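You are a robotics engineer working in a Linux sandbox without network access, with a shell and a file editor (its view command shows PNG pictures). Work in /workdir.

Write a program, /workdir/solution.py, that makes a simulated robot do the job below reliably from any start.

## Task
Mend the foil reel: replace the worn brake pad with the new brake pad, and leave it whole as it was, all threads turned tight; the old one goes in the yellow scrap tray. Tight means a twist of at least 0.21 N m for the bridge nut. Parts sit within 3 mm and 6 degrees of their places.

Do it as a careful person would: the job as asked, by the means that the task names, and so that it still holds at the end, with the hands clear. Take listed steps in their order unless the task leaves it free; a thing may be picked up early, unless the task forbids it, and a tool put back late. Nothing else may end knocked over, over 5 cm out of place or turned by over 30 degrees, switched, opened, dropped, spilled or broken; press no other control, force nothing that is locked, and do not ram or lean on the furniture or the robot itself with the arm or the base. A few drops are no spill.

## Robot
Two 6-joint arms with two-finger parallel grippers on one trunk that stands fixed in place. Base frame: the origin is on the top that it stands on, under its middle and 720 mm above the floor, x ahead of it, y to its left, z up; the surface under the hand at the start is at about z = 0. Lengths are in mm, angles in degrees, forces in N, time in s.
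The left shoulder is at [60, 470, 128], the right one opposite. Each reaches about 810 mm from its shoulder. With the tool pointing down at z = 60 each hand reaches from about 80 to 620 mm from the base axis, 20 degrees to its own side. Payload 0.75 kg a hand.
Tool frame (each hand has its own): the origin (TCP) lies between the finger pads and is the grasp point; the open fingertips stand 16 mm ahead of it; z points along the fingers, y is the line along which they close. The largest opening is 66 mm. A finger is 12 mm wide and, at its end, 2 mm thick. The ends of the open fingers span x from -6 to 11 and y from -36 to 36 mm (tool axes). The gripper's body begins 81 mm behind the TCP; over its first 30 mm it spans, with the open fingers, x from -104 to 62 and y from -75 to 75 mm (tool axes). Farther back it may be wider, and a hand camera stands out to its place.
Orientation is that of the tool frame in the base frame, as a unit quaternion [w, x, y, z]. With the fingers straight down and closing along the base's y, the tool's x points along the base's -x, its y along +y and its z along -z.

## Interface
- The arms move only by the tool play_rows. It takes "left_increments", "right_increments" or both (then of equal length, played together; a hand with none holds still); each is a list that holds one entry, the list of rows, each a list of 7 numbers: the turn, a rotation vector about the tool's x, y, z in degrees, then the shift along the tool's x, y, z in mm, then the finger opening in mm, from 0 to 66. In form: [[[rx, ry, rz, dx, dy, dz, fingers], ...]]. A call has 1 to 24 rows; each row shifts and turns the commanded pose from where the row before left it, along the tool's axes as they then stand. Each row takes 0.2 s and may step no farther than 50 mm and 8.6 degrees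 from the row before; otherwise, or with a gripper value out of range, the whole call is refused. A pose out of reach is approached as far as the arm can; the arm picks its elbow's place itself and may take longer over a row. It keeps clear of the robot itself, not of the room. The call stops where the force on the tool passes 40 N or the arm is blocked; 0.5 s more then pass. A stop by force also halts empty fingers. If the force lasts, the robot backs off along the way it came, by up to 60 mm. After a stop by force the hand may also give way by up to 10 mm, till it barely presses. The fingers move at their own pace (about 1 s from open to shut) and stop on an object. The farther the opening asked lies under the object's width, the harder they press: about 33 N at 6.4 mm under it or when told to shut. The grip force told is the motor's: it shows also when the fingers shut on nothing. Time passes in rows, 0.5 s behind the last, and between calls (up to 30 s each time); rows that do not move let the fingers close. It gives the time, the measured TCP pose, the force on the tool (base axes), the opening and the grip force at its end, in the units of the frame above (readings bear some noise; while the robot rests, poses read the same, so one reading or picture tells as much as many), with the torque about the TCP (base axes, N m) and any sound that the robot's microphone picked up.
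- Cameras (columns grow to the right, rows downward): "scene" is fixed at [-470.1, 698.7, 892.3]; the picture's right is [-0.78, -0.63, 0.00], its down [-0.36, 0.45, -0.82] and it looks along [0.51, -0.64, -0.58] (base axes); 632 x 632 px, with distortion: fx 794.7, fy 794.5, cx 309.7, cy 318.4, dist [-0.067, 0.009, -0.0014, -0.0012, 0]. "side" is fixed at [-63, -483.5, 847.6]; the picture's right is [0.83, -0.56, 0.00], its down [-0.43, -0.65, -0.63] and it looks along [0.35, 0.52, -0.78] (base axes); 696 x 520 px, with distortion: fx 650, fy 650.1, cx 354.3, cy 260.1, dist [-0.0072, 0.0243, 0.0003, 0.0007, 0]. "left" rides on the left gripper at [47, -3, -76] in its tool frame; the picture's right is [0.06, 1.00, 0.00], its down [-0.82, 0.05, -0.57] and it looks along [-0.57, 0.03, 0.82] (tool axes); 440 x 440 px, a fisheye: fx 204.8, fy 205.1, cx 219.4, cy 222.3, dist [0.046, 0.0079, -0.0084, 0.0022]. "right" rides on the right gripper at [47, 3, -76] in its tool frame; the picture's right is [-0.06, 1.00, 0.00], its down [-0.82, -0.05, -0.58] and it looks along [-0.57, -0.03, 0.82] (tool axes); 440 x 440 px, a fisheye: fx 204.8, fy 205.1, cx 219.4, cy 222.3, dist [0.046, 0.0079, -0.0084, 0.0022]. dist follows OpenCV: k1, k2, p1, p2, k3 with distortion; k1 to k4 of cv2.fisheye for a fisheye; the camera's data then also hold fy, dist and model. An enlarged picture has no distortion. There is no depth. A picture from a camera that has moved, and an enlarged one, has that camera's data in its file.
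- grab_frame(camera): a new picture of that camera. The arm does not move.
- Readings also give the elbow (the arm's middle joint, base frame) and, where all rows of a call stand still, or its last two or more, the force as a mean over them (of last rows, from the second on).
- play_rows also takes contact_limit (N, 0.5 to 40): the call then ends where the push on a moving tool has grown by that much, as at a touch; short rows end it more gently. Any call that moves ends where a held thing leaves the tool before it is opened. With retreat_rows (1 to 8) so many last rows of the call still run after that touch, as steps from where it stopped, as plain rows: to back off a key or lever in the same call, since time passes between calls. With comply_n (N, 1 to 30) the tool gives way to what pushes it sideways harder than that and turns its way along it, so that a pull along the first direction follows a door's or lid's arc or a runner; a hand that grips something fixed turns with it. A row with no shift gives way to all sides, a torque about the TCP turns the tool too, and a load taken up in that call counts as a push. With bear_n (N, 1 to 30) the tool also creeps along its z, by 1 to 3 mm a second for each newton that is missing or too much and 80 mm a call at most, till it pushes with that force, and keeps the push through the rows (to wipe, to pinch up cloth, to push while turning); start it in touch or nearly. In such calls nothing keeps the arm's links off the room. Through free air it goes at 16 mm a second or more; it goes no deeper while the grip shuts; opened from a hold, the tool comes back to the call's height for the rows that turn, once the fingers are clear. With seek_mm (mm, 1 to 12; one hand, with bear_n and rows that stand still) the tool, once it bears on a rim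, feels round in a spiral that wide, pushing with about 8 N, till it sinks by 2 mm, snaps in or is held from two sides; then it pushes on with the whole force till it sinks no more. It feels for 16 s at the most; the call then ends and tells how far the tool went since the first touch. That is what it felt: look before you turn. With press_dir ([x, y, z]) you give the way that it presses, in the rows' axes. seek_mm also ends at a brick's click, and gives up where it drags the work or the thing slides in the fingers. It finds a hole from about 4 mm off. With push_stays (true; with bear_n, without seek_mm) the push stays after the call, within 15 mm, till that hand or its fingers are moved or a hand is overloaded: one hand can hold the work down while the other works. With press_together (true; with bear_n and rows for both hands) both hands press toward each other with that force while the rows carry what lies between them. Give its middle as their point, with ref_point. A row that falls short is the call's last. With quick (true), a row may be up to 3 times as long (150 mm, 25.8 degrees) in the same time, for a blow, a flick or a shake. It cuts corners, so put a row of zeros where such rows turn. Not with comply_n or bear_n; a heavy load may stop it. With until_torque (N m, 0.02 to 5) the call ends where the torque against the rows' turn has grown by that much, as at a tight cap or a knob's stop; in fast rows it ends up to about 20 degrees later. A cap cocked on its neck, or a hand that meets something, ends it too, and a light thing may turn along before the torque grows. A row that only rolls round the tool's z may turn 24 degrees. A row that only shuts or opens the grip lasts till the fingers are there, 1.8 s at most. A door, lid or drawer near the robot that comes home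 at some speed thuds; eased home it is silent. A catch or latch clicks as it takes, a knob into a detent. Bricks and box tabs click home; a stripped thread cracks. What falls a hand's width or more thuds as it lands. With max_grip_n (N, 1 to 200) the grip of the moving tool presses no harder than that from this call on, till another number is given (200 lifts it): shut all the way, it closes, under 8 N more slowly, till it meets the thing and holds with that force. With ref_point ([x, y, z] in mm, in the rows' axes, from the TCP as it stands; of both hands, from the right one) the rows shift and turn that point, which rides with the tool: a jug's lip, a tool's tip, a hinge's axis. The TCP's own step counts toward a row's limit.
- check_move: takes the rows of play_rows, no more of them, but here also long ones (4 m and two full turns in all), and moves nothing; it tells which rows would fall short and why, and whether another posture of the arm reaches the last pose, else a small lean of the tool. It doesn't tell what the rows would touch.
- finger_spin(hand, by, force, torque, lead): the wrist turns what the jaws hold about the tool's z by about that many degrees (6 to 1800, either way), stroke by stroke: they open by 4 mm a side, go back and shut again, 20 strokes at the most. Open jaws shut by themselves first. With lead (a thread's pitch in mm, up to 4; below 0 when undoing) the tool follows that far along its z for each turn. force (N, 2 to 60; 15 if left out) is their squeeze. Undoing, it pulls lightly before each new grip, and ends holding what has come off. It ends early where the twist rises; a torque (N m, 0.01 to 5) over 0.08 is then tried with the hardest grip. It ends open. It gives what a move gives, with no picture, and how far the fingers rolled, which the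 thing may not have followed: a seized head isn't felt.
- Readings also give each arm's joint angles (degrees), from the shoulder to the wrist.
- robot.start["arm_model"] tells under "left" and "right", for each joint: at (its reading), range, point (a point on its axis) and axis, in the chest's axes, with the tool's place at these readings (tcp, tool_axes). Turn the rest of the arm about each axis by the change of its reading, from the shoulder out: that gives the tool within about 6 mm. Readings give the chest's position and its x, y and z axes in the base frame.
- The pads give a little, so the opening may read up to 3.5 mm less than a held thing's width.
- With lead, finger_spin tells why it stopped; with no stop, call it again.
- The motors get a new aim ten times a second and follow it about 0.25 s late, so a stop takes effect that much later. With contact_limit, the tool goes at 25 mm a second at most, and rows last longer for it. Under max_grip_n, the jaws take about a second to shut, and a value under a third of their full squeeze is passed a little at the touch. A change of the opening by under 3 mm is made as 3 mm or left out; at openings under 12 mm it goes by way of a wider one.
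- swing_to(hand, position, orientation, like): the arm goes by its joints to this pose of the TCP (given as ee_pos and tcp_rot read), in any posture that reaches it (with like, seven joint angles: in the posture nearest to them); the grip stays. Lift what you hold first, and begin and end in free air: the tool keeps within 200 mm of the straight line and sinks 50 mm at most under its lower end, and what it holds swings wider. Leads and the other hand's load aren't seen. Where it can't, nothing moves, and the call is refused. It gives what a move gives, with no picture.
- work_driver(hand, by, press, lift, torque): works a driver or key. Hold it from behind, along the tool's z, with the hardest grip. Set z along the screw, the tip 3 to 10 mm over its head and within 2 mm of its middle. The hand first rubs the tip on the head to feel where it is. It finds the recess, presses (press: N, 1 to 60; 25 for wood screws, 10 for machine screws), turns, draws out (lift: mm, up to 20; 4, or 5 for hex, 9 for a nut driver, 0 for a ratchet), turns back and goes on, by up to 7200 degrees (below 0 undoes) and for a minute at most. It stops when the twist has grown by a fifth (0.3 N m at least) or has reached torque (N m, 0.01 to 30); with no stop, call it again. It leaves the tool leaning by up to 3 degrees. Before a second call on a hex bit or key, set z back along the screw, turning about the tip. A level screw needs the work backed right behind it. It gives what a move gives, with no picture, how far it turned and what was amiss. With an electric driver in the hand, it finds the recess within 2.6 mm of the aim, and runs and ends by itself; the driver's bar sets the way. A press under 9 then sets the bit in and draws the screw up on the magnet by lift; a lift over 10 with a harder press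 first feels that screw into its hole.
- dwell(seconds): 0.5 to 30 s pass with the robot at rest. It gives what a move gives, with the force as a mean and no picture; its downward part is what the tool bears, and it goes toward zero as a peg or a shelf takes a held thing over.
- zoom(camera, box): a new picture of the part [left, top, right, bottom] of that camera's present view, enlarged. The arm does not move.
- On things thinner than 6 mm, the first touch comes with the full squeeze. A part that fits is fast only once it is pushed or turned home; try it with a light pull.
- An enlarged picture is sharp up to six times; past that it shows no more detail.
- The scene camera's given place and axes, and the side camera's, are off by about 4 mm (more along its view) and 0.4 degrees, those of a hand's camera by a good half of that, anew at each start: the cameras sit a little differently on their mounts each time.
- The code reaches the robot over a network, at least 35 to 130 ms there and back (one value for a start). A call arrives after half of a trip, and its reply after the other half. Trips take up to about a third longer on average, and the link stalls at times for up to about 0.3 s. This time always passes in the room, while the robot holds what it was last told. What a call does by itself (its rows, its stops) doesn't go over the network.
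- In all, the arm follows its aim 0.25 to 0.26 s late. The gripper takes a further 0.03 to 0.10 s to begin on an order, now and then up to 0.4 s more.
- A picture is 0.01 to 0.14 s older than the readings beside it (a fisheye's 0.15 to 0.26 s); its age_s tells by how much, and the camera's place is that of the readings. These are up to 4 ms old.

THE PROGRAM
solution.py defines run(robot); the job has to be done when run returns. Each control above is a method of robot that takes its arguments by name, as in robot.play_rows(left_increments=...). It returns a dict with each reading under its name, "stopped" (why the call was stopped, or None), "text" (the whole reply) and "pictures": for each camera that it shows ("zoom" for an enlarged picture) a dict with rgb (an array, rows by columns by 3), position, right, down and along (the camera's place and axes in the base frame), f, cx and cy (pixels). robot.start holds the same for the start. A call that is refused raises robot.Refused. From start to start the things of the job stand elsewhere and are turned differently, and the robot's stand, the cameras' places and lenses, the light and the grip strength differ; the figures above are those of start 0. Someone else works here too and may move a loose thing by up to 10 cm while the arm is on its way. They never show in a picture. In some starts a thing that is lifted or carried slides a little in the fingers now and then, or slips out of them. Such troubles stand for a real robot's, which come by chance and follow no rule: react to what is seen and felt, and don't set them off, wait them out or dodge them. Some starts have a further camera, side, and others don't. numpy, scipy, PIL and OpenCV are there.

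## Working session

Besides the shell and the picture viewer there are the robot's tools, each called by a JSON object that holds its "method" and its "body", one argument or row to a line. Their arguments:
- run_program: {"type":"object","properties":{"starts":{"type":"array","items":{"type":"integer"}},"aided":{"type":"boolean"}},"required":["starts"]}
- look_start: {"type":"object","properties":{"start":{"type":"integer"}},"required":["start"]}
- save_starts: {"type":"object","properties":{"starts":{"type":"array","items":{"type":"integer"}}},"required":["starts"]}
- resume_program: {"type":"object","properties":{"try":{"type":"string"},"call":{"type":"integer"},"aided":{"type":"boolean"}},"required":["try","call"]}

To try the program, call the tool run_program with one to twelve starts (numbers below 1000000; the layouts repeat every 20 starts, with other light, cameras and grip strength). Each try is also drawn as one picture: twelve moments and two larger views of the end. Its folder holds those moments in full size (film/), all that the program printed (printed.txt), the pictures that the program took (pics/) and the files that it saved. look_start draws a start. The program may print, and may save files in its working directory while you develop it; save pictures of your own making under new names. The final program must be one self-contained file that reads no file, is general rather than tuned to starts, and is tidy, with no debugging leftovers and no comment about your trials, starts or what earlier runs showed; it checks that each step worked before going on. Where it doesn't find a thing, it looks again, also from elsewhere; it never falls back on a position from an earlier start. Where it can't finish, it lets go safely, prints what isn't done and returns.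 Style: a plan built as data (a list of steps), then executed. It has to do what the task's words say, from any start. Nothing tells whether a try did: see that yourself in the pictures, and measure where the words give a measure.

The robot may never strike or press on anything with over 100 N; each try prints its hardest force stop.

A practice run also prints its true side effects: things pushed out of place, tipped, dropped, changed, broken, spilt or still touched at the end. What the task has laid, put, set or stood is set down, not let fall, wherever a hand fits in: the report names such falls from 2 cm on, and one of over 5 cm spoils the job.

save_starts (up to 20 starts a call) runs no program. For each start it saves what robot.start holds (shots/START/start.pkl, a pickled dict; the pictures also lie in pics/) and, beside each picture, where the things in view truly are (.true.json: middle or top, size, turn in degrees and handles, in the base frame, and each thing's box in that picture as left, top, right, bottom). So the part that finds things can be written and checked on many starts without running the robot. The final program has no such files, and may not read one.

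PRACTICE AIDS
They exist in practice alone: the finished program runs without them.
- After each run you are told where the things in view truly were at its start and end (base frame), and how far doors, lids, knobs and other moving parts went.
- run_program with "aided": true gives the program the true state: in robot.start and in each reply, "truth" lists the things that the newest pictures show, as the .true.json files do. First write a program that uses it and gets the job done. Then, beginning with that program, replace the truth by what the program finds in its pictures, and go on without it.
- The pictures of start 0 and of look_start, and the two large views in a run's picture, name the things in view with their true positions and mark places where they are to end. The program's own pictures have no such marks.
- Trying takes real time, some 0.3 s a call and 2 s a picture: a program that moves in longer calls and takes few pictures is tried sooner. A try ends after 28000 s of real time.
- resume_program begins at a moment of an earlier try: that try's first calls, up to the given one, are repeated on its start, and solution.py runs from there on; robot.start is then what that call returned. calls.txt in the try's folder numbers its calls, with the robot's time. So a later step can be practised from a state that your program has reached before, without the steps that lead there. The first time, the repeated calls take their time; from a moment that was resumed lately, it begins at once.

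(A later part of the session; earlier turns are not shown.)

```bash
cd /workdir; cat dev/src/e_plan.py
```

```text
# ---------------------------------------------------------------- what stands where, and the ways round it

OVER_REEL, OVER_TABLE, PLATE_TOP, TRAY_FLOOR = 150, 70, 7.5, 4
TO_THE_WALL = 390  # free depth of the bench behind the reel, which is bolted to it

FAILURE = 20  # what it adds to the cost of a stance that it has been tried in vain

# A place for a part, the tool's pose that has it there, and the joint angles when it is raised by lift.
Stance = collections.namedtuple('Stance', 'cost arm spin place tool opening lift hover')


class Bulk:
    """Shapes at their poses, each grown by its own margin."""

    def __init__(self, items):
        self.balls = np.vstack([placed(np.vstack(shape.balls), T) + [0, 0, 0, margin]
                                for shape, T, margin in items if shape.balls])
        self.planes = stacked([E - [0, 0, 0, margin] for shape, T, margin in items for E in moved(shape.solids, T)])

    def room(self, other, T):
        """The distance that is left to other, which stands at T."""
        return min(clearance(placed(other.balls, T), self.planes), clearance(placed(self.balls, inv(T)), other.planes))


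def cheapest(stances):
    """The first of stances that is good enough, else the cheapest, else None."""
    best = None
    for stance in stances:
        if best is None or stance.cost < best.cost - .7:
            best = stance
        if best.cost < 1.5:
            break
    return best


def hand_bulk(opening, load=None):
    return Bulk([(hand_shape(opening), np.eye(4), 0)] + ([(load.shape, load.hold, 0)] if load else []))


empty_hand = functools.lru_cache(None)(hand_bulk)


class Bench:
    """What is known of the things on the table, and how the arms can get at them."""

    def __init__(self, arms):
        self.arms, self.stand, self.parts = arms, stand_shape(), all_parts()
        self.reel, self.leaflet, self.tray = fixtures()
        self.tried, self.failed = None, []  # the last tool pose that was made for, and those that came to nothing

    def things(self, but=None):
        """All that stand at a known place."""
        return [thing for thing in (self.reel, self.leaflet, self.tray, *self.parts.values())
                if thing.where not in (None, 'hand') and thing is not but]

    def found(self, thing, pose):
        if isinstance(thing, Bar) and abs(wrapped(yaw_of(pose) - yaw_of(thing.pose))) > 90:
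            pose = spun(pose, 180)
        if thing.forms and thing.reversible and pose[:3, 2] @ thing.pose[:3, 2] < -.5:
            pose = thing.overturned(pose)
        in_tray = thing.dropped and self.tray.distance(pose[:2, 3]) <= 0 and tilt_of(pose) < 60
        thing.pose, thing.where = pose, 'tray' if in_tray else 'astray' if pose[2, 3] > 1 else 'table'

    def shapes(self, but=None):
        """Each thing's shape and pose, and the margin that the hands keep to it."""
        return [(self.stand, thing.pose, 2) if thing is self.reel else
                (thing.shape, thing.pose, 1 if thing.where == 'reel' else thing.margin) for thing in self.things(but)]

    def obstacles(self, arm, but=None, table=-3):
        room = Shape().drum(62, 0, 85).drum(45, 85, 450).drum(115, 0, 130, at=arm.chain.shoulder[:2])
        back = self.reel.pose[0, 3] + TO_THE_WALL if self.reel.where else 500
        other_hand = np.sort([-arm.sign * 260, -arm.sign * 600])
        room.solids += [box((-999, -999, -99), (999, 999, table)), box((back, -999, 0), (1999, 999, 999)),
                        box((0, other_hand[0], 180), (380, other_hand[1], 600))]
        return Bulk([(room, np.eye(4), 0)] + self.shapes(but))

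    def blind(self, view, but=None, arm=None):
        """Tell a view what hides things in it."""
        shapes = [(shape, T) for shape, T, _ in self.shapes(but)]
        if arm and arm.load and arm.load is not but:
            shapes.append((arm.load.shape, arm.pose @ arm.load.hold))
        view.blinds = view.own_blinds + [E for shape, T in shapes for E in moved(shape.solids, inv(view.pose) @ T)]
        return view

    # -- places

    def seat(self, part):
        return self.reel.pose @ part.seat

    def places(self, part, where, near):
        """Poses for a part on the reel, in the tray or on the table, each with a cost, the cheapest first."""
        if where == 'reel':
            return [(cant_cost(cant), self.seat(part) @ frame(turn=(0, cant, 0))) for cant in part.cants]
        if where == 'tray':
            return [(np.hypot(x, y) / 4, self.tray.pose @ frame((x, y, TRAY_FLOOR)))
                    for x, y in sorted(itertools.product((0, 9, -9), (0, 18, -18)), key=np.linalg.norm)]
        grid = np.stack(np.meshgrid(np.arange(120., 401, 20), np.arange(-420., 421, 20)), -1).reshape(-1, 2)
        spots = []
        for yaw in part.resting_yaws:
            covered = grid[:, None] + np.linspace(-part.half, part.half, 7) @ rot((0, 0, yaw))[:2, :2].T
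            spaces = [np.linalg.norm(covered - arm.chain.shoulder[:2], axis=2).min(1) - 150 for arm in self.arms]
            spaces += [np.linalg.norm(covered, axis=2).min(1) - 70]
            spaces += [thing.distance(covered).min(1) for thing in self.things(part)]
            space = np.min(spaces, 0) - part.radius
            cost = np.linalg.norm(grid - near[:2, 3], axis=1) / 40 + np.maximum(0, 70 - space) / 4
            spots += [(c, frame((*xy, 0), (0, 0, yaw))) for c, xy in zip(cost[space > 30], grid[space > 30])]
        spots.sort(key=first)
        return self.turnings(part, spots) if part.toppled else spots

    def turnings(self, part, spots):
        """Poses at some of spots for a toppled part: as near upright as can be, or else as it lies."""
        now, apart = tilt_of(part.pose), []
        for cost, spot in spots:
            if len(apart) < 7 and all(np.linalg.norm(gap(spot, T)) > 55 for _, T in apart):
                apart.append((cost, spot))
        tilts = [(tilt / 2.5, tilt) for tilt in part.tilts if tilt < now - 30 and part.pose[2, 3] < 60]
        return sorted(((cost + extra, spun(spot, yaw) @ part.lying(tilt)) for extra, tilt in tilts + [(90, now)]
                       for cost, spot in apart for yaw in range(0, 360, 30)), key=first)

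    def floor(self, thing, xy):
        """The height at which a thing would lie at each of the points xy."""
        levels = [z * (under.distance(xy) <= 0) for under, z in ((self.reel, PLATE_TOP), (self.tray, TRAY_FLOOR))
                  if under.where and isinstance(thing, Part)]
        return np.max([np.zeros(len(xy))] + levels, 0)

    def spots(self, thing, low, high, mistakes=()):
        """The points between the corners low and high where a thing might lie."""
        xy = np.stack(np.meshgrid(*[np.arange(a, b + 1, thing.step) for a, b in zip(low, high)]), -1).reshape(-1, 2)
        feet = [((0, 0), 50)] + [(arm.chain.shoulder[:2], 90) for arm in self.arms] + [(xy, 20) for xy in mistakes]
        for middle, radius in feet:
            xy = xy[np.linalg.norm(xy - middle, axis=1) > radius]
        for other in self.things(thing):
            if other.where != 'reel' and not (thing.dropped and other in (self.reel, self.tray)):
                xy = xy[other.distance(xy) > .5 * thing.radius]
        return np.c_[xy, self.floor(thing, xy)]

    def lift_at(self, part, place):
        by_the_reel = self.reel.distance(place[:2, 3]) < 25 + part.radius
        return max(25, (OVER_REEL if by_the_reel else OVER_TABLE) - place[2, 3])

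    # -- stances

    def stances(self, arm, part, hold, place, obstacles, spins, give=0):
        """The turns of place at which the arm can come from above with that hold. give eats into the margins."""
        hand, lift, grasp = empty_hand(part.open), self.lift_at(part, place), inv(hold)
        if part.toppled:  # the fingers close level, so that it does not roll
            spins = [spin for spin in spins if abs(place[2, :3] @ rot((0, 0, spin)) @ grasp[:3, 1]) < .09]
        for spin in spins:
            tool = spun(place, spin) @ grasp
            room = headroom(tool) - 11
            if room < -give or not (arm.may_reach(tool) and arm.may_reach(raised(tool, lift))):
                continue
            for height in np.arange(0, lift, 14):
                room = min(room, obstacles.room(hand, raised(tool, height)))
                if room < -give:
                    break
            q = None if room < -give else arm.joints_for(tool, None, .3)
            hover = None if q is None else arm.joints_for(raised(tool, lift), q, .3)
            if hover is None or clearance(arm.forearm(q), obstacles.planes) < 0:
                continue
            leeway = min(arm.leeway(q), arm.leeway(hover))
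            cost = max(0, 6 - room) + 2 * max(0, 3 - leeway) + 20 * max(0, 1 - leeway)
            cost += max(0, 128 - tilt_of(tool)) / 2 + FAILURE * sum(np.abs(gap(tool, T)).max() < 15 for T in self.failed)
            yield Stance(cost, arm, spin, spun(place, spin), tool, part.open, lift, hover)

    def putting(self, arm, part, hold, places, give=0):
        """A cheap stance for putting a part down at one of places, or None."""
        obstacles, landing, found = self.obstacles(arm, part), part.landing(hold), []
        for cost, place in places:
            held = landing if place[2, 3] < 10 and not part.toppled else hold
            stance = cheapest(self.stances(arm, part, held, place, obstacles, part.spins, give))
            if stance:
                found.append(stance._replace(cost=stance.cost + cost))
                if stance.cost < 3 or len(found) == 8:
                    break
        return cheapest(found)

    def taking(self, part, start, places):
        """A cheap stance for taking a part at start with a hold that also serves at one of places, or None.
        It had best arrive there unturned."""
        best, obstacles = None, [self.obstacles(arm, part) for arm in self.arms]
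        for lean, (arm, around) in itertools.product(part.leans_at(start), zip(self.arms, obstacles)):
            if best and lean.effort() + places[0][0] + 2 > best.cost:
                break
            hold, squared = part.hold_for(lean), part.hold_for(lean._replace(cant=0))  # the pads square it
            can_take = any(self.stances(arm, part, hold, start, around, part.spins))
            put = can_take and self.putting(arm, part, squared, places)
            if put:
                take = cheapest(self.stances(arm, part, hold, start, around, [put.spin, *part.spins]))
                take = take._replace(cost=take.cost + put.cost + lean.effort(),
                                     place=spun(take.tool @ squared, -take.spin))
                best = take if best is None or take.cost < best.cost else best
        return best

    def relay(self, part, where, holder=None):
        """The spot on the table, if any, that a part can best be brought to on its way to where."""
        goals, tried, routes = self.places(part, where, part.pose), [], [(np.inf, [])]
        for cost, spot in self.places(part, 'table', goals[0][1]):
            if all(np.abs(gap(spot, T)).max() > 55 for T in tried):
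                via = [(0, spot)]
                there = self.putting(holder, part, part.hold, via) if holder else self.taking(part, part.pose, via)
                if there or not holder:
                    tried.append(spot)
                onward = there and self.taking(part, spot, goals)
                if onward:
                    routes.append((cost / 2 + there.cost + onward.cost, via))
                if len(tried) == 14 or (onward and onward.cost < 14):
                    break
        return min(routes, key=first)[1]

    def setting(self, arm, part, where):
        """Where a held part goes next on its way to where, and the stance for that."""
        spots = []
        if where != 'table':
            stance = self.putting(arm, part, part.hold, self.places(part, where, part.pose), 2)
            if stance and stance.cost < 2 * FAILURE:
                return where, stance
        if where != 'table' or isinstance(part, Bar):  # the bar needs a spot from which it gets back
            spots = self.relay(part, 'tray' if where == 'tray' else 'reel', arm)
        stance = self.putting(arm, part, part.hold, spots or self.places(part, 'table', part.pose), 2)
        if not stance:
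            raise Trouble(f'there is no place for the {part.name}')
        return 'table', stance

    def sweep(self, nut):
        """The stances of the widest stroke that a hand can make round a nut on its stud, in anticlockwise order."""
        place, best = upright(self.seat(nut), NUT_HOME), (0, [])
        for lean, arm in itertools.product(nut.leans, self.arms):
            pitch = abs(lean.pitch)
            if pitch > 40 or best[0] > (330 if pitch == 0 else 160) - 2 * pitch:
                break
            run, hold = [], nut.hold_for(lean)
            stances = list(self.stances(arm, nut, hold, place, self.obstacles(arm, nut), range(-180, 180, 10)))
            for stance in stances * 2:
                joined = run and stance.cost < 20 and 0 < arm.sign * (stance.hover[5] - run[-1].hover[5]) < 16
                run = run + [stance] if joined else [stance]
                merit = 10 * (len(run) - 1) - 2 * pitch - np.mean([stance.cost for stance in run])
                best = max(best, (merit, run), key=first)
        if len(best[1]) < 5:
            raise Trouble(f'no hand can turn the {nut.name}')
        return best[1]

    # -- ways

    def way(self, arm, goal):
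        """Joint angles, row by row, that lead the arm and its load to goal clear of all things."""
        obstacles, hand = self.obstacles(arm, table=30), hand_bulk(max(arm.grip, round(arm.opening)), arm.load)

        def room(q):
            return min(obstacles.room(hand, arm.pose_at(q)), clearance(arm.forearm(q), obstacles.planes))

        ends = [(arm.pose_at(q), room(q) - 1.5) for q in (arm.q, goal)]

        def needed(q):
            T = arm.pose_at(q)
            return min(14, *(at_end + np.linalg.norm(gap(T, end)[:3]) / 5 for end, at_end in ends))

        def clear(a, b):
            return all(room(q) > needed(q) for q in arm.swing([a, b], 15))

        if clear(arm.q, goal):
            return arm.swing([arm.q, goal])
        trees = [[arm.q]], [[goal]]  # the routes that are known to be clear from each end
        for via in filter(lambda via: room(via) > needed(via), arm.detours(goal)):
            out, back = links = [next((route for route in tree[:25] if clear(route[-1], via)), None) for tree in trees]
            if out and back:
                log('way', len(out), len(back), [len(t) for t in trees], [round(float(e[1]), 1) for e in ends])  #D
                return arm.swing(out + [via] + back[::-1])
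            for tree, route in zip(trees, links):
                if route:
                    tree.append(route + [via])
        raise Trouble(f'the {arm.side} arm has no free way')
```

```bash
cd /workdir; sed -n 1,290p dev/src/f_job.py
```

```text
# ---------------------------------------------------------------- the work

BAR_PULL = 2.5  # N: the bar's weight and its drag on the studs
DRAW = (4, 8, 12, 16, 20, 38)  # the heights at which the bar is looked at on its way off the studs
TIGHT, TIGHT_ENOUGH = .35, .26  # N m: what is aimed at, and what will do if the fingers slip before


class Stroke:
    """A hand that turns a nut on its stud through an arc of stances. Angles count anticlockwise from the first."""

    def __init__(self, nut, stances):
        self.nut, self.first, self.arm, self.arc = nut, stances[0], stances[0].arm, 10 * (len(stances) - 1)
        self.hold, self.plumb = inv(self.first.tool) @ self.first.place, tilt_of(self.first.tool) > 179

    def tool(self, angle, rise=0):
        return upright(spun(self.first.place, angle), self.nut.pose[2, 3] + rise) @ inv(self.hold)

    @property
    def angle(self):
        rough = self.arm.sign * (self.arm.q[5] - self.first.hover[5])
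        return rough + wrapped(yaw_of(inv(self.first.place) @ self.arm.pose @ self.hold) - rough)

    def swing(self, by, rise=0, press=0, pace=24, **options):
        if self.plumb:
            return self.arm.roll(by, rise, pace, **options)
        shares = np.linspace(0, 1, int(abs(by) / 6.5) + 2)[1:]
        goals = [self.tool(self.angle + share * by, share * rise - press) for share in shares]
        return self.arm.move(*goals, free=self.arm.grip > self.nut.width, **options)

    def grip_at(self, angle, run_up=0):
        """Take the nut anew; gives the joints' friction as felt in a run-up with open fingers."""
        self.arm.set_grip(self.nut.open)
        self.swing(angle - run_up - self.angle)
        self.arm.settle(self.tool(self.angle), 1.2, 3)
        if run_up:
            self.swing(run_up)
        friction = self.arm.torque_about(self.nut.pose[:3, 3])
        self.arm.clamp(self.nut)
        return friction

    def turn(self, by, press=0, **options):
        """Turn the gripped nut and follow it along its thread; tells whether nothing held it up."""
        def height_after(angle):
            return np.clip(self.nut.pose[2, 3] + angle * THREAD_PITCH / 360, NUT_HOME, NUT_LOOSE)
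        start = self.angle
        if press:
            self.arm.move(raised(self.arm.pose, -press), free=False)
        whole = self.swing(by, height_after(by) - self.nut.pose[2, 3], press, **options)
        self.nut.seat[2, 3] = self.nut.pose[2, 3] = height_after(self.angle - start)
        log('turn', by, whole, self.angle - start, self.nut.pose[2, 3], gap(self.arm.pose, self.tool(self.angle)), self.arm.opening, self.arm.torque_about(self.nut.pose[:3, 3]), self.arm.reply[self.arm.side + '_force'], truly(self.nut))  #D
        return whole

    def comes_off(self):
        """Pull lightly at the nut; it is loose if it follows."""
        start = self.arm.pose
        self.arm.move(raised(start, 10), step=3, free=False)
        log('pull', 10, self.arm.pose[2, 3] - start[2, 3])  #D
        if self.arm.pose[2, 3] > start[2, 3] + 3.2:
            return True
        self.arm.move(start, step=3, free=False)
        return False

    def undo(self):
        for _ in range(4500 // self.arc):
            self.grip_at(0)
            self.turn(self.arc)
            if self.nut.pose[2, 3] >= NUT_LOOSE and self.comes_off():
                return
        raise Trouble(f'the {self.nut.name} does not come off')

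    def comes_tight(self):
        """Go on in small steps with a fresh grip, till the twist is up or the fingers begin to slip."""
        friction, twists = self.grip_at(min(self.arc - 12, self.arc / 2 + 25), -10), []
        while len(twists) < 12:
            self.turn(-4)
            twists.append(self.arm.torque_about(self.nut.pose[:3, 3]) - friction)
            if twists[-1] > TIGHT or TIGHT_ENOUGH < max(twists[:-2], default=0) == max(twists):
                print(f'the {self.nut.name} is tight at {max(twists):.2f} N m')
                return True
        return False

    def do_up(self):
        for _ in range(4500 // self.arc):
            self.grip_at(self.arc)
            height = self.nut.pose[2, 3]
            press = 2.5 if height > NUT_LOOSE - 2.5 else 0
            pace = 7 if height < NUT_HOME + .5 + self.arc * THREAD_PITCH / 360 else 24
            if not self.turn(-self.arc, press, pace=pace, until_torque=.12) and self.comes_tight():
                return
        self.nut.seat[2, 3] = NUT_LOOSE
        raise Trouble(f'the {self.nut.name} does not catch its thread')


class Job:
    """Each step goes by what is known of the things, so that it can be taken up again after a trouble."""

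    def __init__(self, robot):
        self.robot, self.arms = robot, [Arm(robot, side) for side in ('left', 'right')]
        self.bench = Bench(self.arms)
        self.cameras = {name: None for name in robot.start['pictures'] if name not in MOUNTS}
        self.stance = None  # the one under which a hand is at work

    # -- getting about

    def go(self, arm, q):
        for mover, goal in [(other, other.home) for other in self.arms if other is not arm and other.away] + [(arm, q)]:
            mover.run_joints(self.bench.way(mover, goal))

    def hover(self, stance):
        self.stance = None
        self.bench.tried = stance.tool
        self.go(stance.arm, stance.hover)
        self.stance = stance

    def rise(self):
        """Straight up from the work."""
        arm, top = self.stance.arm, self.stance.tool[2, 3] + self.stance.lift
        if arm.pose[2, 3] < top:
            arm.move(raised(arm.pose, top - arm.pose[2, 3]), step=8, free=arm.load is None)

    def look_from(self, arm, p, yaw):
        """A view from above the point p, or from as near to it as the hand gets."""
        obstacles, hand = self.bench.obstacles(arm), hand_bulk(arm.grip, arm.load)
        for point in np.linspace(p, arm.pose_at(arm.home)[:3, 3], 16):
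            q = arm.joints_for(downward(point, yaw), None, 1)
            if q is not None and obstacles.room(hand, arm.pose_at(q)) > 8:
                self.stance = None
                self.go(arm, q)
                break
        return arm.look()

    # -- finding

    def fixed_views(self):
        views = [View(self.robot.grab_frame(camera=name)['pictures'][name]) for name in self.cameras]
        for view, pose in zip(views, self.cameras.values()):
            if pose is not None:
                view.pose, view.doubt = pose, PLACED_CAMERA
        return views

    def spotted(self, thing, views, low, high, mistakes=()):
        """How well a thing fits these views between two corners, and its pose. A dropped one may be toppled."""
        views, spots = [self.bench.blind(view, thing) for view in views], self.bench.spots(thing, low, high, mistakes)
        best = search(views, thing, spots)
        log('search', thing.name, len(views), best[0], None if best[1] is None else untwist(best[1]), truly(thing))  #D
        for form in thing.forms if thing.dropped and best[0] < .68 else ():
            quality, pose = search(views, form, spots)
            log('  toppled', quality, None if pose is None else thing.middle(pose), None if pose is None else pose[:3, 2] * 10)  #D
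            best = max(best, (quality - .06, pose), key=first)
        keep(thing, views)  #D
        return best

    def close_look(self, point, height, yaw=0):
        arm = self.arms[int(point[1] < 0)]
        return arm, self.look_from(arm, apply(frame((*point, height), (0, 0, yaw)), (20, 0, 0)), yaw)

    def borne_out(self, thing, xy):
        """Whether a look from close by shows a thing near xy; in doubt, look from other sides."""
        for yaw in (0, -50, 50):
            _, view = self.close_look(xy, 105 + thing.half.max(), yaw)
            quality, pose = self.spotted(thing, [view], xy - 25, xy + 25)
            if quality > .55:
                self.bench.found(thing, pose)
            if not .38 < quality <= .55:
                break
        return quality > .55

    def on_its_tip(self, arm, part, certainty):
        """Look for a part along its spindle or stud, and note whether it is on its seat or caught above it.
        A nut that is upside down slides over its thread, down to the bar."""
        seat, view = self.bench.seat(part), self.bench.blind(self.sight_reel(arm), part)
        loose_nut = isinstance(part, Nut) and part.seat[2, 3] >= NUT_LOOSE
        heights = [*np.arange(0, part.mouth - seat[2, 3] + 3, 7), *([NUT_HOME - NUT_LOOSE] if loose_nut else [])]
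        fits = [Fit(view, part.shape, raised(seat, z), spread(.8, .8, 3, 2, 2, .3)) for z in heights]
        fit = max(fits, key=lambda fit: fit.support * (fit.count > 25) + .1 * (fit is fits[0]))
        note(view, fit, 'tip', part.name, gap(fit.pose, seat), truly(part))  #D
        sunk = fit.pose[2, 3] < seat[2, 3] - 4
        if fit.support < certainty or (sunk and not loose_nut):
            part.where, part.dropped = None, True
        elif sunk:
            print(f'the {part.name} is upside down')
            part.pose, part.where = part.overturned(upright(seat, NUT_HOME)), 'astray'
        elif np.linalg.norm(gap(fit.pose, seat)[:3]) > 6.5:
            part.pose, part.where = fit.pose, 'astray'
        else:
            part.pose, part.where = seat, 'reel'
        return part.where is not None

    def check_seat(self, arm, part):
        self.on_its_tip(arm, part, .45)
        if part.where != 'reel':
            raise Trouble(f'the {part.name} is not on its seat')

    def locate(self, thing, views):
        """Find a thing in these views, or else in new ones from one lookout after another."""
        bench, mistakes, hand_views = self.bench, [], []
        fields = [((0, -460), (760 if thing is bench.leaflet else 600, 460))]
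        if thing.pose is not None:
            fields.insert(0, (thing.pose[:2, 3] - 130, thing.pose[:2, 3] + 130))
        if thing.dropped and bench.reel.distance(thing.pose[:2, 3]) < 10:
            arm, _ = self.close_look(bench.seat(thing)[:2, 3], 190)
            if self.on_its_tip(arm, thing, .55):
                return
        for lookout in [None, *itertools.product(LOOKOUTS, self.arms)]:
            if lookout:
                (x, y, yaw), arm = lookout
                hand_views.append(self.look_from(arm, (x, arm.sign * y, 230), arm.sign * yaw))
                views = hand_views[-3:] + self.fixed_views()
            for field in fields:
                quality, pose = self.spotted(thing, views, *field, mistakes)
                if thing in (bench.reel, bench.leaflet):
                    if quality > .47:
                        return bench.found(thing, pose)
                elif quality > .3:
                    if self.borne_out(thing, thing.middle(pose)):
                        return
                    mistakes.append(thing.middle(pose))
        raise Trouble(f'the {thing.name} is nowhere to be seen')

    def survey(self):
        bench, reel = self.bench, self.bench.reel
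        for arm in self.arms:
            if arm.away:
                arm.run_joints(arm.swing([arm.q, arm.drawn_up(arm.q, 8), arm.drawn_up(arm.home, 20), arm.home]))
            if not arm.find_mount():
                print(f'the {arm.side} fingers do not show well; their camera is taken to sit as usual')
        views = self.fixed_views()
        self.locate(reel, views)
        for name, view in zip(self.cameras, views):
            fit = Fit(view, reel.shape, reel.pose, view.doubt_at(reel.pose), WIDE)
            if fit.support > .5:
                self.cameras[name] = reel.pose @ inv(fit.pose) @ view.pose
        for part in bench.parts.values():
            if part.name != 'new pad':
                part.pose, part.where = bench.seat(part), 'reel'
        views = []
        for arm in self.arms:
            for x, y, z, yaw in REEL_LOOKOUTS:
                view = self.look_from(arm, reel.pose[:3, 3] + [x, arm.sign * y, z], arm.sign * yaw)
                if not arm.learn(view, reel.shape, reel.pose):
                    raise Trouble(f'the {arm.side} hand does not see the reel')
                views.append(view)
        self.rest()
        views += self.fixed_views()
        for thing in (bench.leaflet, bench.tray, bench.parts['new pad']):
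            self.locate(thing, views)

    def sight_reel(self, arm):
        """Learn from the reel where the hand is, and see how its load sits."""
        view, reel = arm.look(), self.bench.reel
        if not arm.learn(self.bench.blind(view, reel, arm), self.bench.stand, reel.pose):
            raise Trouble(f'the {arm.side} hand does not see the reel')
        if arm.load:
            arm.see_load(view)
        return view

    def sight(self, arm, thing):
        """See from close by where a loose thing lies; gives how far that is from where it was thought to be."""
        view, guess = self.bench.blind(arm.look(), thing, arm), thing.pose
        if thing.where != 'astray':
            guess = upright(guess, self.bench.floor(thing, guess[None, :2, 3])[0])
        A = np.kron(np.eye(2), guess[:3, :3].T)
        doubt = A @ spread(8, 8, 2.5, 1, 1, 6 if len(thing.yaws) > 1 or thing.toppled else .1) @ A.T
        shifts = [(0, 0, 0), *(ring(0, 0, 8, 0, 6) if thing.toppled else ())]
        fit = max((Fit(view, thing.looks(), shifted(guess, shift), doubt, WIDE) for shift in shifts),
                  key=lambda fit: fit.support * min(1, fit.count / 20))
        note(view, fit, 'sight', thing.name, gap(fit.pose, thing.pose), untwist(fit.pose), truly(thing))  #D
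        if fit.support < (.55 if thing.toppled else .4):
            thing.where, thing.dropped = None, thing.where == 'astray'
            raise Trouble(f'the {thing.name} is not where it was')
        moved_by, thing.pose = np.linalg.norm(gap(fit.pose, thing.pose)[:3]), fit.pose
        return moved_by

    # -- taking and putting

    def take(self, part, where):
        bench = self.bench
        places = bench.places(part, where, part.pose)
        stance = bench.taking(part, part.pose, places)
        if not stance and not part.toppled:
            stance = bench.taking(part, part.pose, bench.relay(part, where))
        elif not stance and part.reversible:
            part.pose = part.overturned(part.pose)
            stance = bench.taking(part, part.pose, places)
        if not stance:
            raise Trouble(f'there is no way to bring the {part.name} to the {where}')
        arm, hold = stance.arm, inv(stance.tool) @ part.pose
        log('take', part.name, arm.side, stance.cost, stance.spin, yaw_of(stance.tool), 180 - tilt_of(stance.tool), stance.hover)  #D
```

```bash
cd /workdir; sed -n 290,560p dev/src/f_job.py
```

```text
        log('take', part.name, arm.side, stance.cost, stance.spin, yaw_of(stance.tool), 180 - tilt_of(stance.tool), stance.hover)  #D
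        arm.set_grip(part.open)
        self.hover(stance)
        for height in (stance.lift, part.width / 2 + 15 if part.toppled else part.height - part.grip + 10):
            if height < stance.lift:
                arm.move(raised(part.pose, height) @ inv(hold))
            if part.where == 'reel':
                self.sight_reel(arm)
            elif self.sight(arm, part) > 15:
                return self.rise()
        arm.settle(raised(part.pose, height) @ inv(hold), 1, 3)
        arm.move(part.pose @ inv(hold), step=5)
        arm.settle(part.pose @ inv(hold), .9, 3)
        log('at', gap(arm.pose, part.pose @ inv(hold)))  #D
        if part.where != 'reel':
            part.where, part.dropped = None, True  # if the fingers miss it, it is to be looked for anew
        arm.clamp(part)
        self.lift_off(arm, part, inv(stance.tool) @ stance.place)

    def lift_off(self, arm, part, hold):
        on_studs = isinstance(part, Bar) and part.where == 'reel'
        arm.load, part.where, part.hold, part.dropped = part, 'hand', hold, False
        if on_studs:
            self.draw_off(arm, part)
        self.rise()
        arm.see_load(arm.look())

    def draw_off(self, arm, bar):
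        """Lead the bar up its studs bit by bit. If it binds and tips in the fingers, put it back."""
        start, trail = arm.pose, arm.trail
        arm.brace(BAR_PULL)
        for height in DRAW:
            arm.move(raised(start, height), step=3, free=False)
            arm.see_load(arm.look())
            low, high = np.sort(apply(arm.pose @ bar.hold, mirrored([(0, STUD_Y, 0)]))[:, 2])
            log('draw', height, low, high, gap(arm.pose, start), gap(arm.pose @ bar.hold, bar.pose), arm.reply[arm.side + '_force'], truly(bar))  #D
            if low < min(high - 7, STUD_TOP + 2):
                arm.trail = trail
                arm.move(start, step=3, free=False)
                self.let_go(arm, bar, 'reel', bar.pose)
                raise Trouble('the bridge bar binds on its studs')
            lag = start[2, 3] + height - arm.pose[2, 3]
            arm.brace(np.clip(.5 * (lag + .5), -.5, 1.5))

    def let_go(self, arm, part, where, pose):
        arm.load, was_toppled = None, part.toppled
        part.pose, part.where = pose, where
        arm.set_grip(part.open)
        self.rise()
        if was_toppled:
            part.where, part.dropped = None, True  # it may tip either way, and is to be looked for anew
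        elif where == 'reel':
            self.check_seat(arm, part)
        else:
            self.sight(arm, part)

    def sinks(self, arm, part, place, within):
        """Lower the held part to place; tells whether it came that near to it."""
        for push in (3, 8):
            arm.move(raised(place, -push) @ inv(part.hold), step=4, free=False)
            log('sink', place[2, 3], push, gap(arm.pose @ part.hold, place), arm.reply[arm.side + '_force'])  #D
            if (arm.pose @ part.hold)[2, 3] < place[2, 3] + within:
                return True
        return False

    def enters(self, arm, part, mouth):
        """Lower the held part onto the tip at mouth, stirring it if it catches; tells whether it went on."""
        aim = mouth
        for depth, stir in ((6.5, 0), (6.5, 3), (10, 4.5)):
            low = raised(aim, -depth) @ inv(part.hold)
            arm.move(*[shifted(low, shift) for shift in ring(0, 0, stir, 0, 8) if stir], low, step=2, free=False)
            x, y, z = gap(arm.pose @ part.hold, mouth)[:3]
            log('enter', depth, stir, gap(arm.pose @ part.hold, mouth), arm.reply[arm.side + '_force'], truly(part))  #D
            if z < -3.3:
                if not isinstance(part, Bar):
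                    return True
                self.sight_reel(arm)
                return abs(gap(arm.pose @ part.hold, mouth)[3]) < 2.5  # an end that is caught tips it in the fingers
            if z > -1.2:
                aim = shifted(aim, (-x, -y, 0))  # a leaning hand skids as it presses
        return False

    def slide_on(self, arm, part, place):
        """Find the tip that the part goes onto, and lead the part down to its seat."""
        mouth, seat = raised(place, part.mouth - place[2, 3]), place[2, 3]
        self.sight_reel(arm)
        for nudge in NUDGES:
            arm.move(shifted(mouth, (*nudge, 5)) @ inv(part.hold), step=8)
            self.sight_reel(arm)
            arm.settle(shifted(mouth, (*nudge, 4)) @ inv(part.hold), .45, 14)
            log('mouth', nudge, gap(arm.pose @ part.hold, mouth), truly(part))  #D
            if self.enters(arm, part, shifted(mouth, (*nudge, 0))):
                break
        else:
            raise Trouble(f'the {part.name} does not go on')
        for z in [*np.arange(part.mouth - 22, seat + 8, -20), seat]:
            if not self.sinks(arm, part, raised(place, z - seat), 2.8 if isinstance(part, Nut) else 3.5):
                raise Trouble(f'the {part.name} sticks')

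    def put(self, part, where):
        bench, arm = self.bench, next(arm for arm in self.arms if arm.load is part)
        where, stance = bench.setting(arm, part, where)
        place = stance.tool @ part.hold
        log('put', part.name, where, arm.side, stance.cost, stance.spin, untwist(stance.place), yaw_of(stance.tool), stance.hover)  #D
        self.hover(stance)
        if where == 'reel':
            self.slide_on(arm, part, place)
        else:
            if where == 'tray' and self.sight(arm, bench.tray) > 6:
                return
            arm.see_load(arm.look())
            arm.move(raised(place, 18) @ inv(part.hold))
            arm.settle(raised(place, 18) @ inv(part.hold), 1.2, 2)
            if not self.sinks(arm, part, place, 5):
                raise Trouble(f'something is under the {part.name}')
            arm.ease()
        self.let_go(arm, part, where, stance.place)

    def at_nut(self, nut, end):
        """Bring a hand round a nut on its stud, at the first or the last stance of its stroke."""
        stances = self.bench.sweep(nut)
        stroke, arm = Stroke(nut, stances), stances[0].arm
        log('sweep', nut.name, arm.side, stroke.arc, 180 - tilt_of(stances[0].tool), stances[0].hover, stances[-1].hover)  #D
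        arm.set_grip(nut.open)
        self.hover(stances[end])
        self.check_seat(arm, nut)
        arm.move(stroke.tool(stroke.angle, 16))
        arm.settle(stroke.tool(stroke.angle, 16), 1, 3)
        arm.move(stroke.tool(stroke.angle), step=5)
        return stroke

    # -- steps

    def bring(self, name, where):
        part = self.bench.parts[name]
        for _ in range(12):
            for thing in (part, self.bench.tray):
                if thing.where is None:
                    self.locate(thing, self.fixed_views() + [arm.look() for arm in self.arms])
            if part.where == where:
                return
            goal = 'table' if part.toppled else where
            if part.where == 'hand':
                self.put(part, goal)
            elif part.where == 'reel' and isinstance(part, Nut):
                stroke = self.at_nut(part, 0)
                stroke.undo()
                self.lift_off(stroke.arm, part, stroke.hold)
            else:
                self.take(part, goal)
        raise Trouble(f'the {name} does not get there')

    def tighten(self, name):
        self.bring(name, 'reel')
        nut = self.bench.parts[name]
        stroke = self.at_nut(nut, -1)
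        stroke.do_up()
        stroke.arm.set_grip(nut.open)
        self.rise()
        self.check_seat(stroke.arm, nut)
        if nut.pose[2, 3] > NUT_HOME + 3:
            self.bring(name, 'table')
            raise Trouble(f'the {name} jammed before it was down on the bar')

    def rest(self):
        self.stance = None
        for arm in self.arms:
            if arm.away:
                arm.run_joints(self.bench.way(arm, arm.home))

    # -- troubles

    def recover(self):
        """Note what has left a hand, and get the hand at work clear."""
        for arm in self.arms:
            if arm.load:
                arm.read(self.robot.dwell(seconds=1))
            if arm.load and not arm.holds(arm.load):
                arm.load.pose, arm.load.dropped = upright(arm.pose @ arm.load.hold, 0), True
                arm.load.where = arm.load = self.bench.tried = None
        if self.bench.tried is not None:
            self.bench.failed.append(self.bench.tried)
        if self.stance:
            arm = self.stance.arm
            if not arm.load:
                arm.set_grip(min(FULL_OPEN, max(self.stance.opening, arm.grip)))
            self.rise()
        self.stance = self.bench.tried = None

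    def unload(self):
        """Lower what a hand still holds till it touches something, and let go."""
        for arm in self.arms:
            if arm.load:
                with contextlib.suppress(Trouble):
                    height = (arm.pose @ arm.load.hold)[2, 3]
                    arm.move(raised(arm.pose, -height), step=4, free=False, contact_limit=20)
                arm.load.where = arm.load = self.stance = None
                arm.set_grip(FULL_OPEN)
                arm.move(raised(arm.pose, 50), step=8)

    def give_up(self):
        """Set down what a hand still holds, on a free spot if it can, and get both hands clear."""
        steps = [('bring', arm.load.name, 'table') for arm in self.arms if arm.load]
        for step in steps + [('unload',), ('rest',)]:
            carry_out(self, step, 3)


NUDGES = [(0, 0), (0, 0), (0, 0), (1.2, 0), (-1.2, 0), (0, 1.2), (0, -1.2)]
REEL_LOOKOUTS = [(10, 130, 205, 0), (10, 90, 185, -40), (10, 80, 170, 20)]  # from the reel, toward the hand's side
LOOKOUTS = [(230, 200, -60), (330, 260, 0), (200, 250, 90), (300, 120, 150), (380, 330, -100)]

PLAN = [
    ('survey',),
    ('bring', 'left nut', 'table'),
    ('bring', 'right nut', 'table'),
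    ('bring', 'bridge bar', 'table'),
    ('bring', 'spring', 'table'),
    ('bring', 'flange', 'table'),
    ('bring', 'foil roll', 'table'),
    ('bring', 'hub', 'table'),
    ('bring', 'worn pad', 'tray'),
    ('bring', 'new pad', 'reel'),
    ('bring', 'hub', 'reel'),
    ('bring', 'foil roll', 'reel'),
    ('bring', 'flange', 'reel'),
    ('bring', 'spring', 'reel'),
    ('bring', 'bridge bar', 'reel'),
    ('bring', 'left nut', 'reel'),
    ('tighten', 'left nut'),
    ('bring', 'right nut', 'reel'),
    ('tighten', 'right nut'),
    ('rest',),
]


def carry_out(job, step, tries=8):
    job.bench.failed.clear()
    for attempt in range(tries):
        try:
            if attempt:
                job.recover()
            getattr(job, step[0])(*step[1:])
            return True
        except (Trouble, job.robot.Refused) as trouble:
            print(f'{" ".join(step)}: {trouble}')
    return False


def run(robot):
    job = Job(robot)
    for i, step in enumerate(PLAN):
        if not carry_out(job, step):
            job.give_up()
            print('Not done:', '; '.join(' '.join(step) for step in PLAN[i:]))
            return
    print('The reel is mended.')
```

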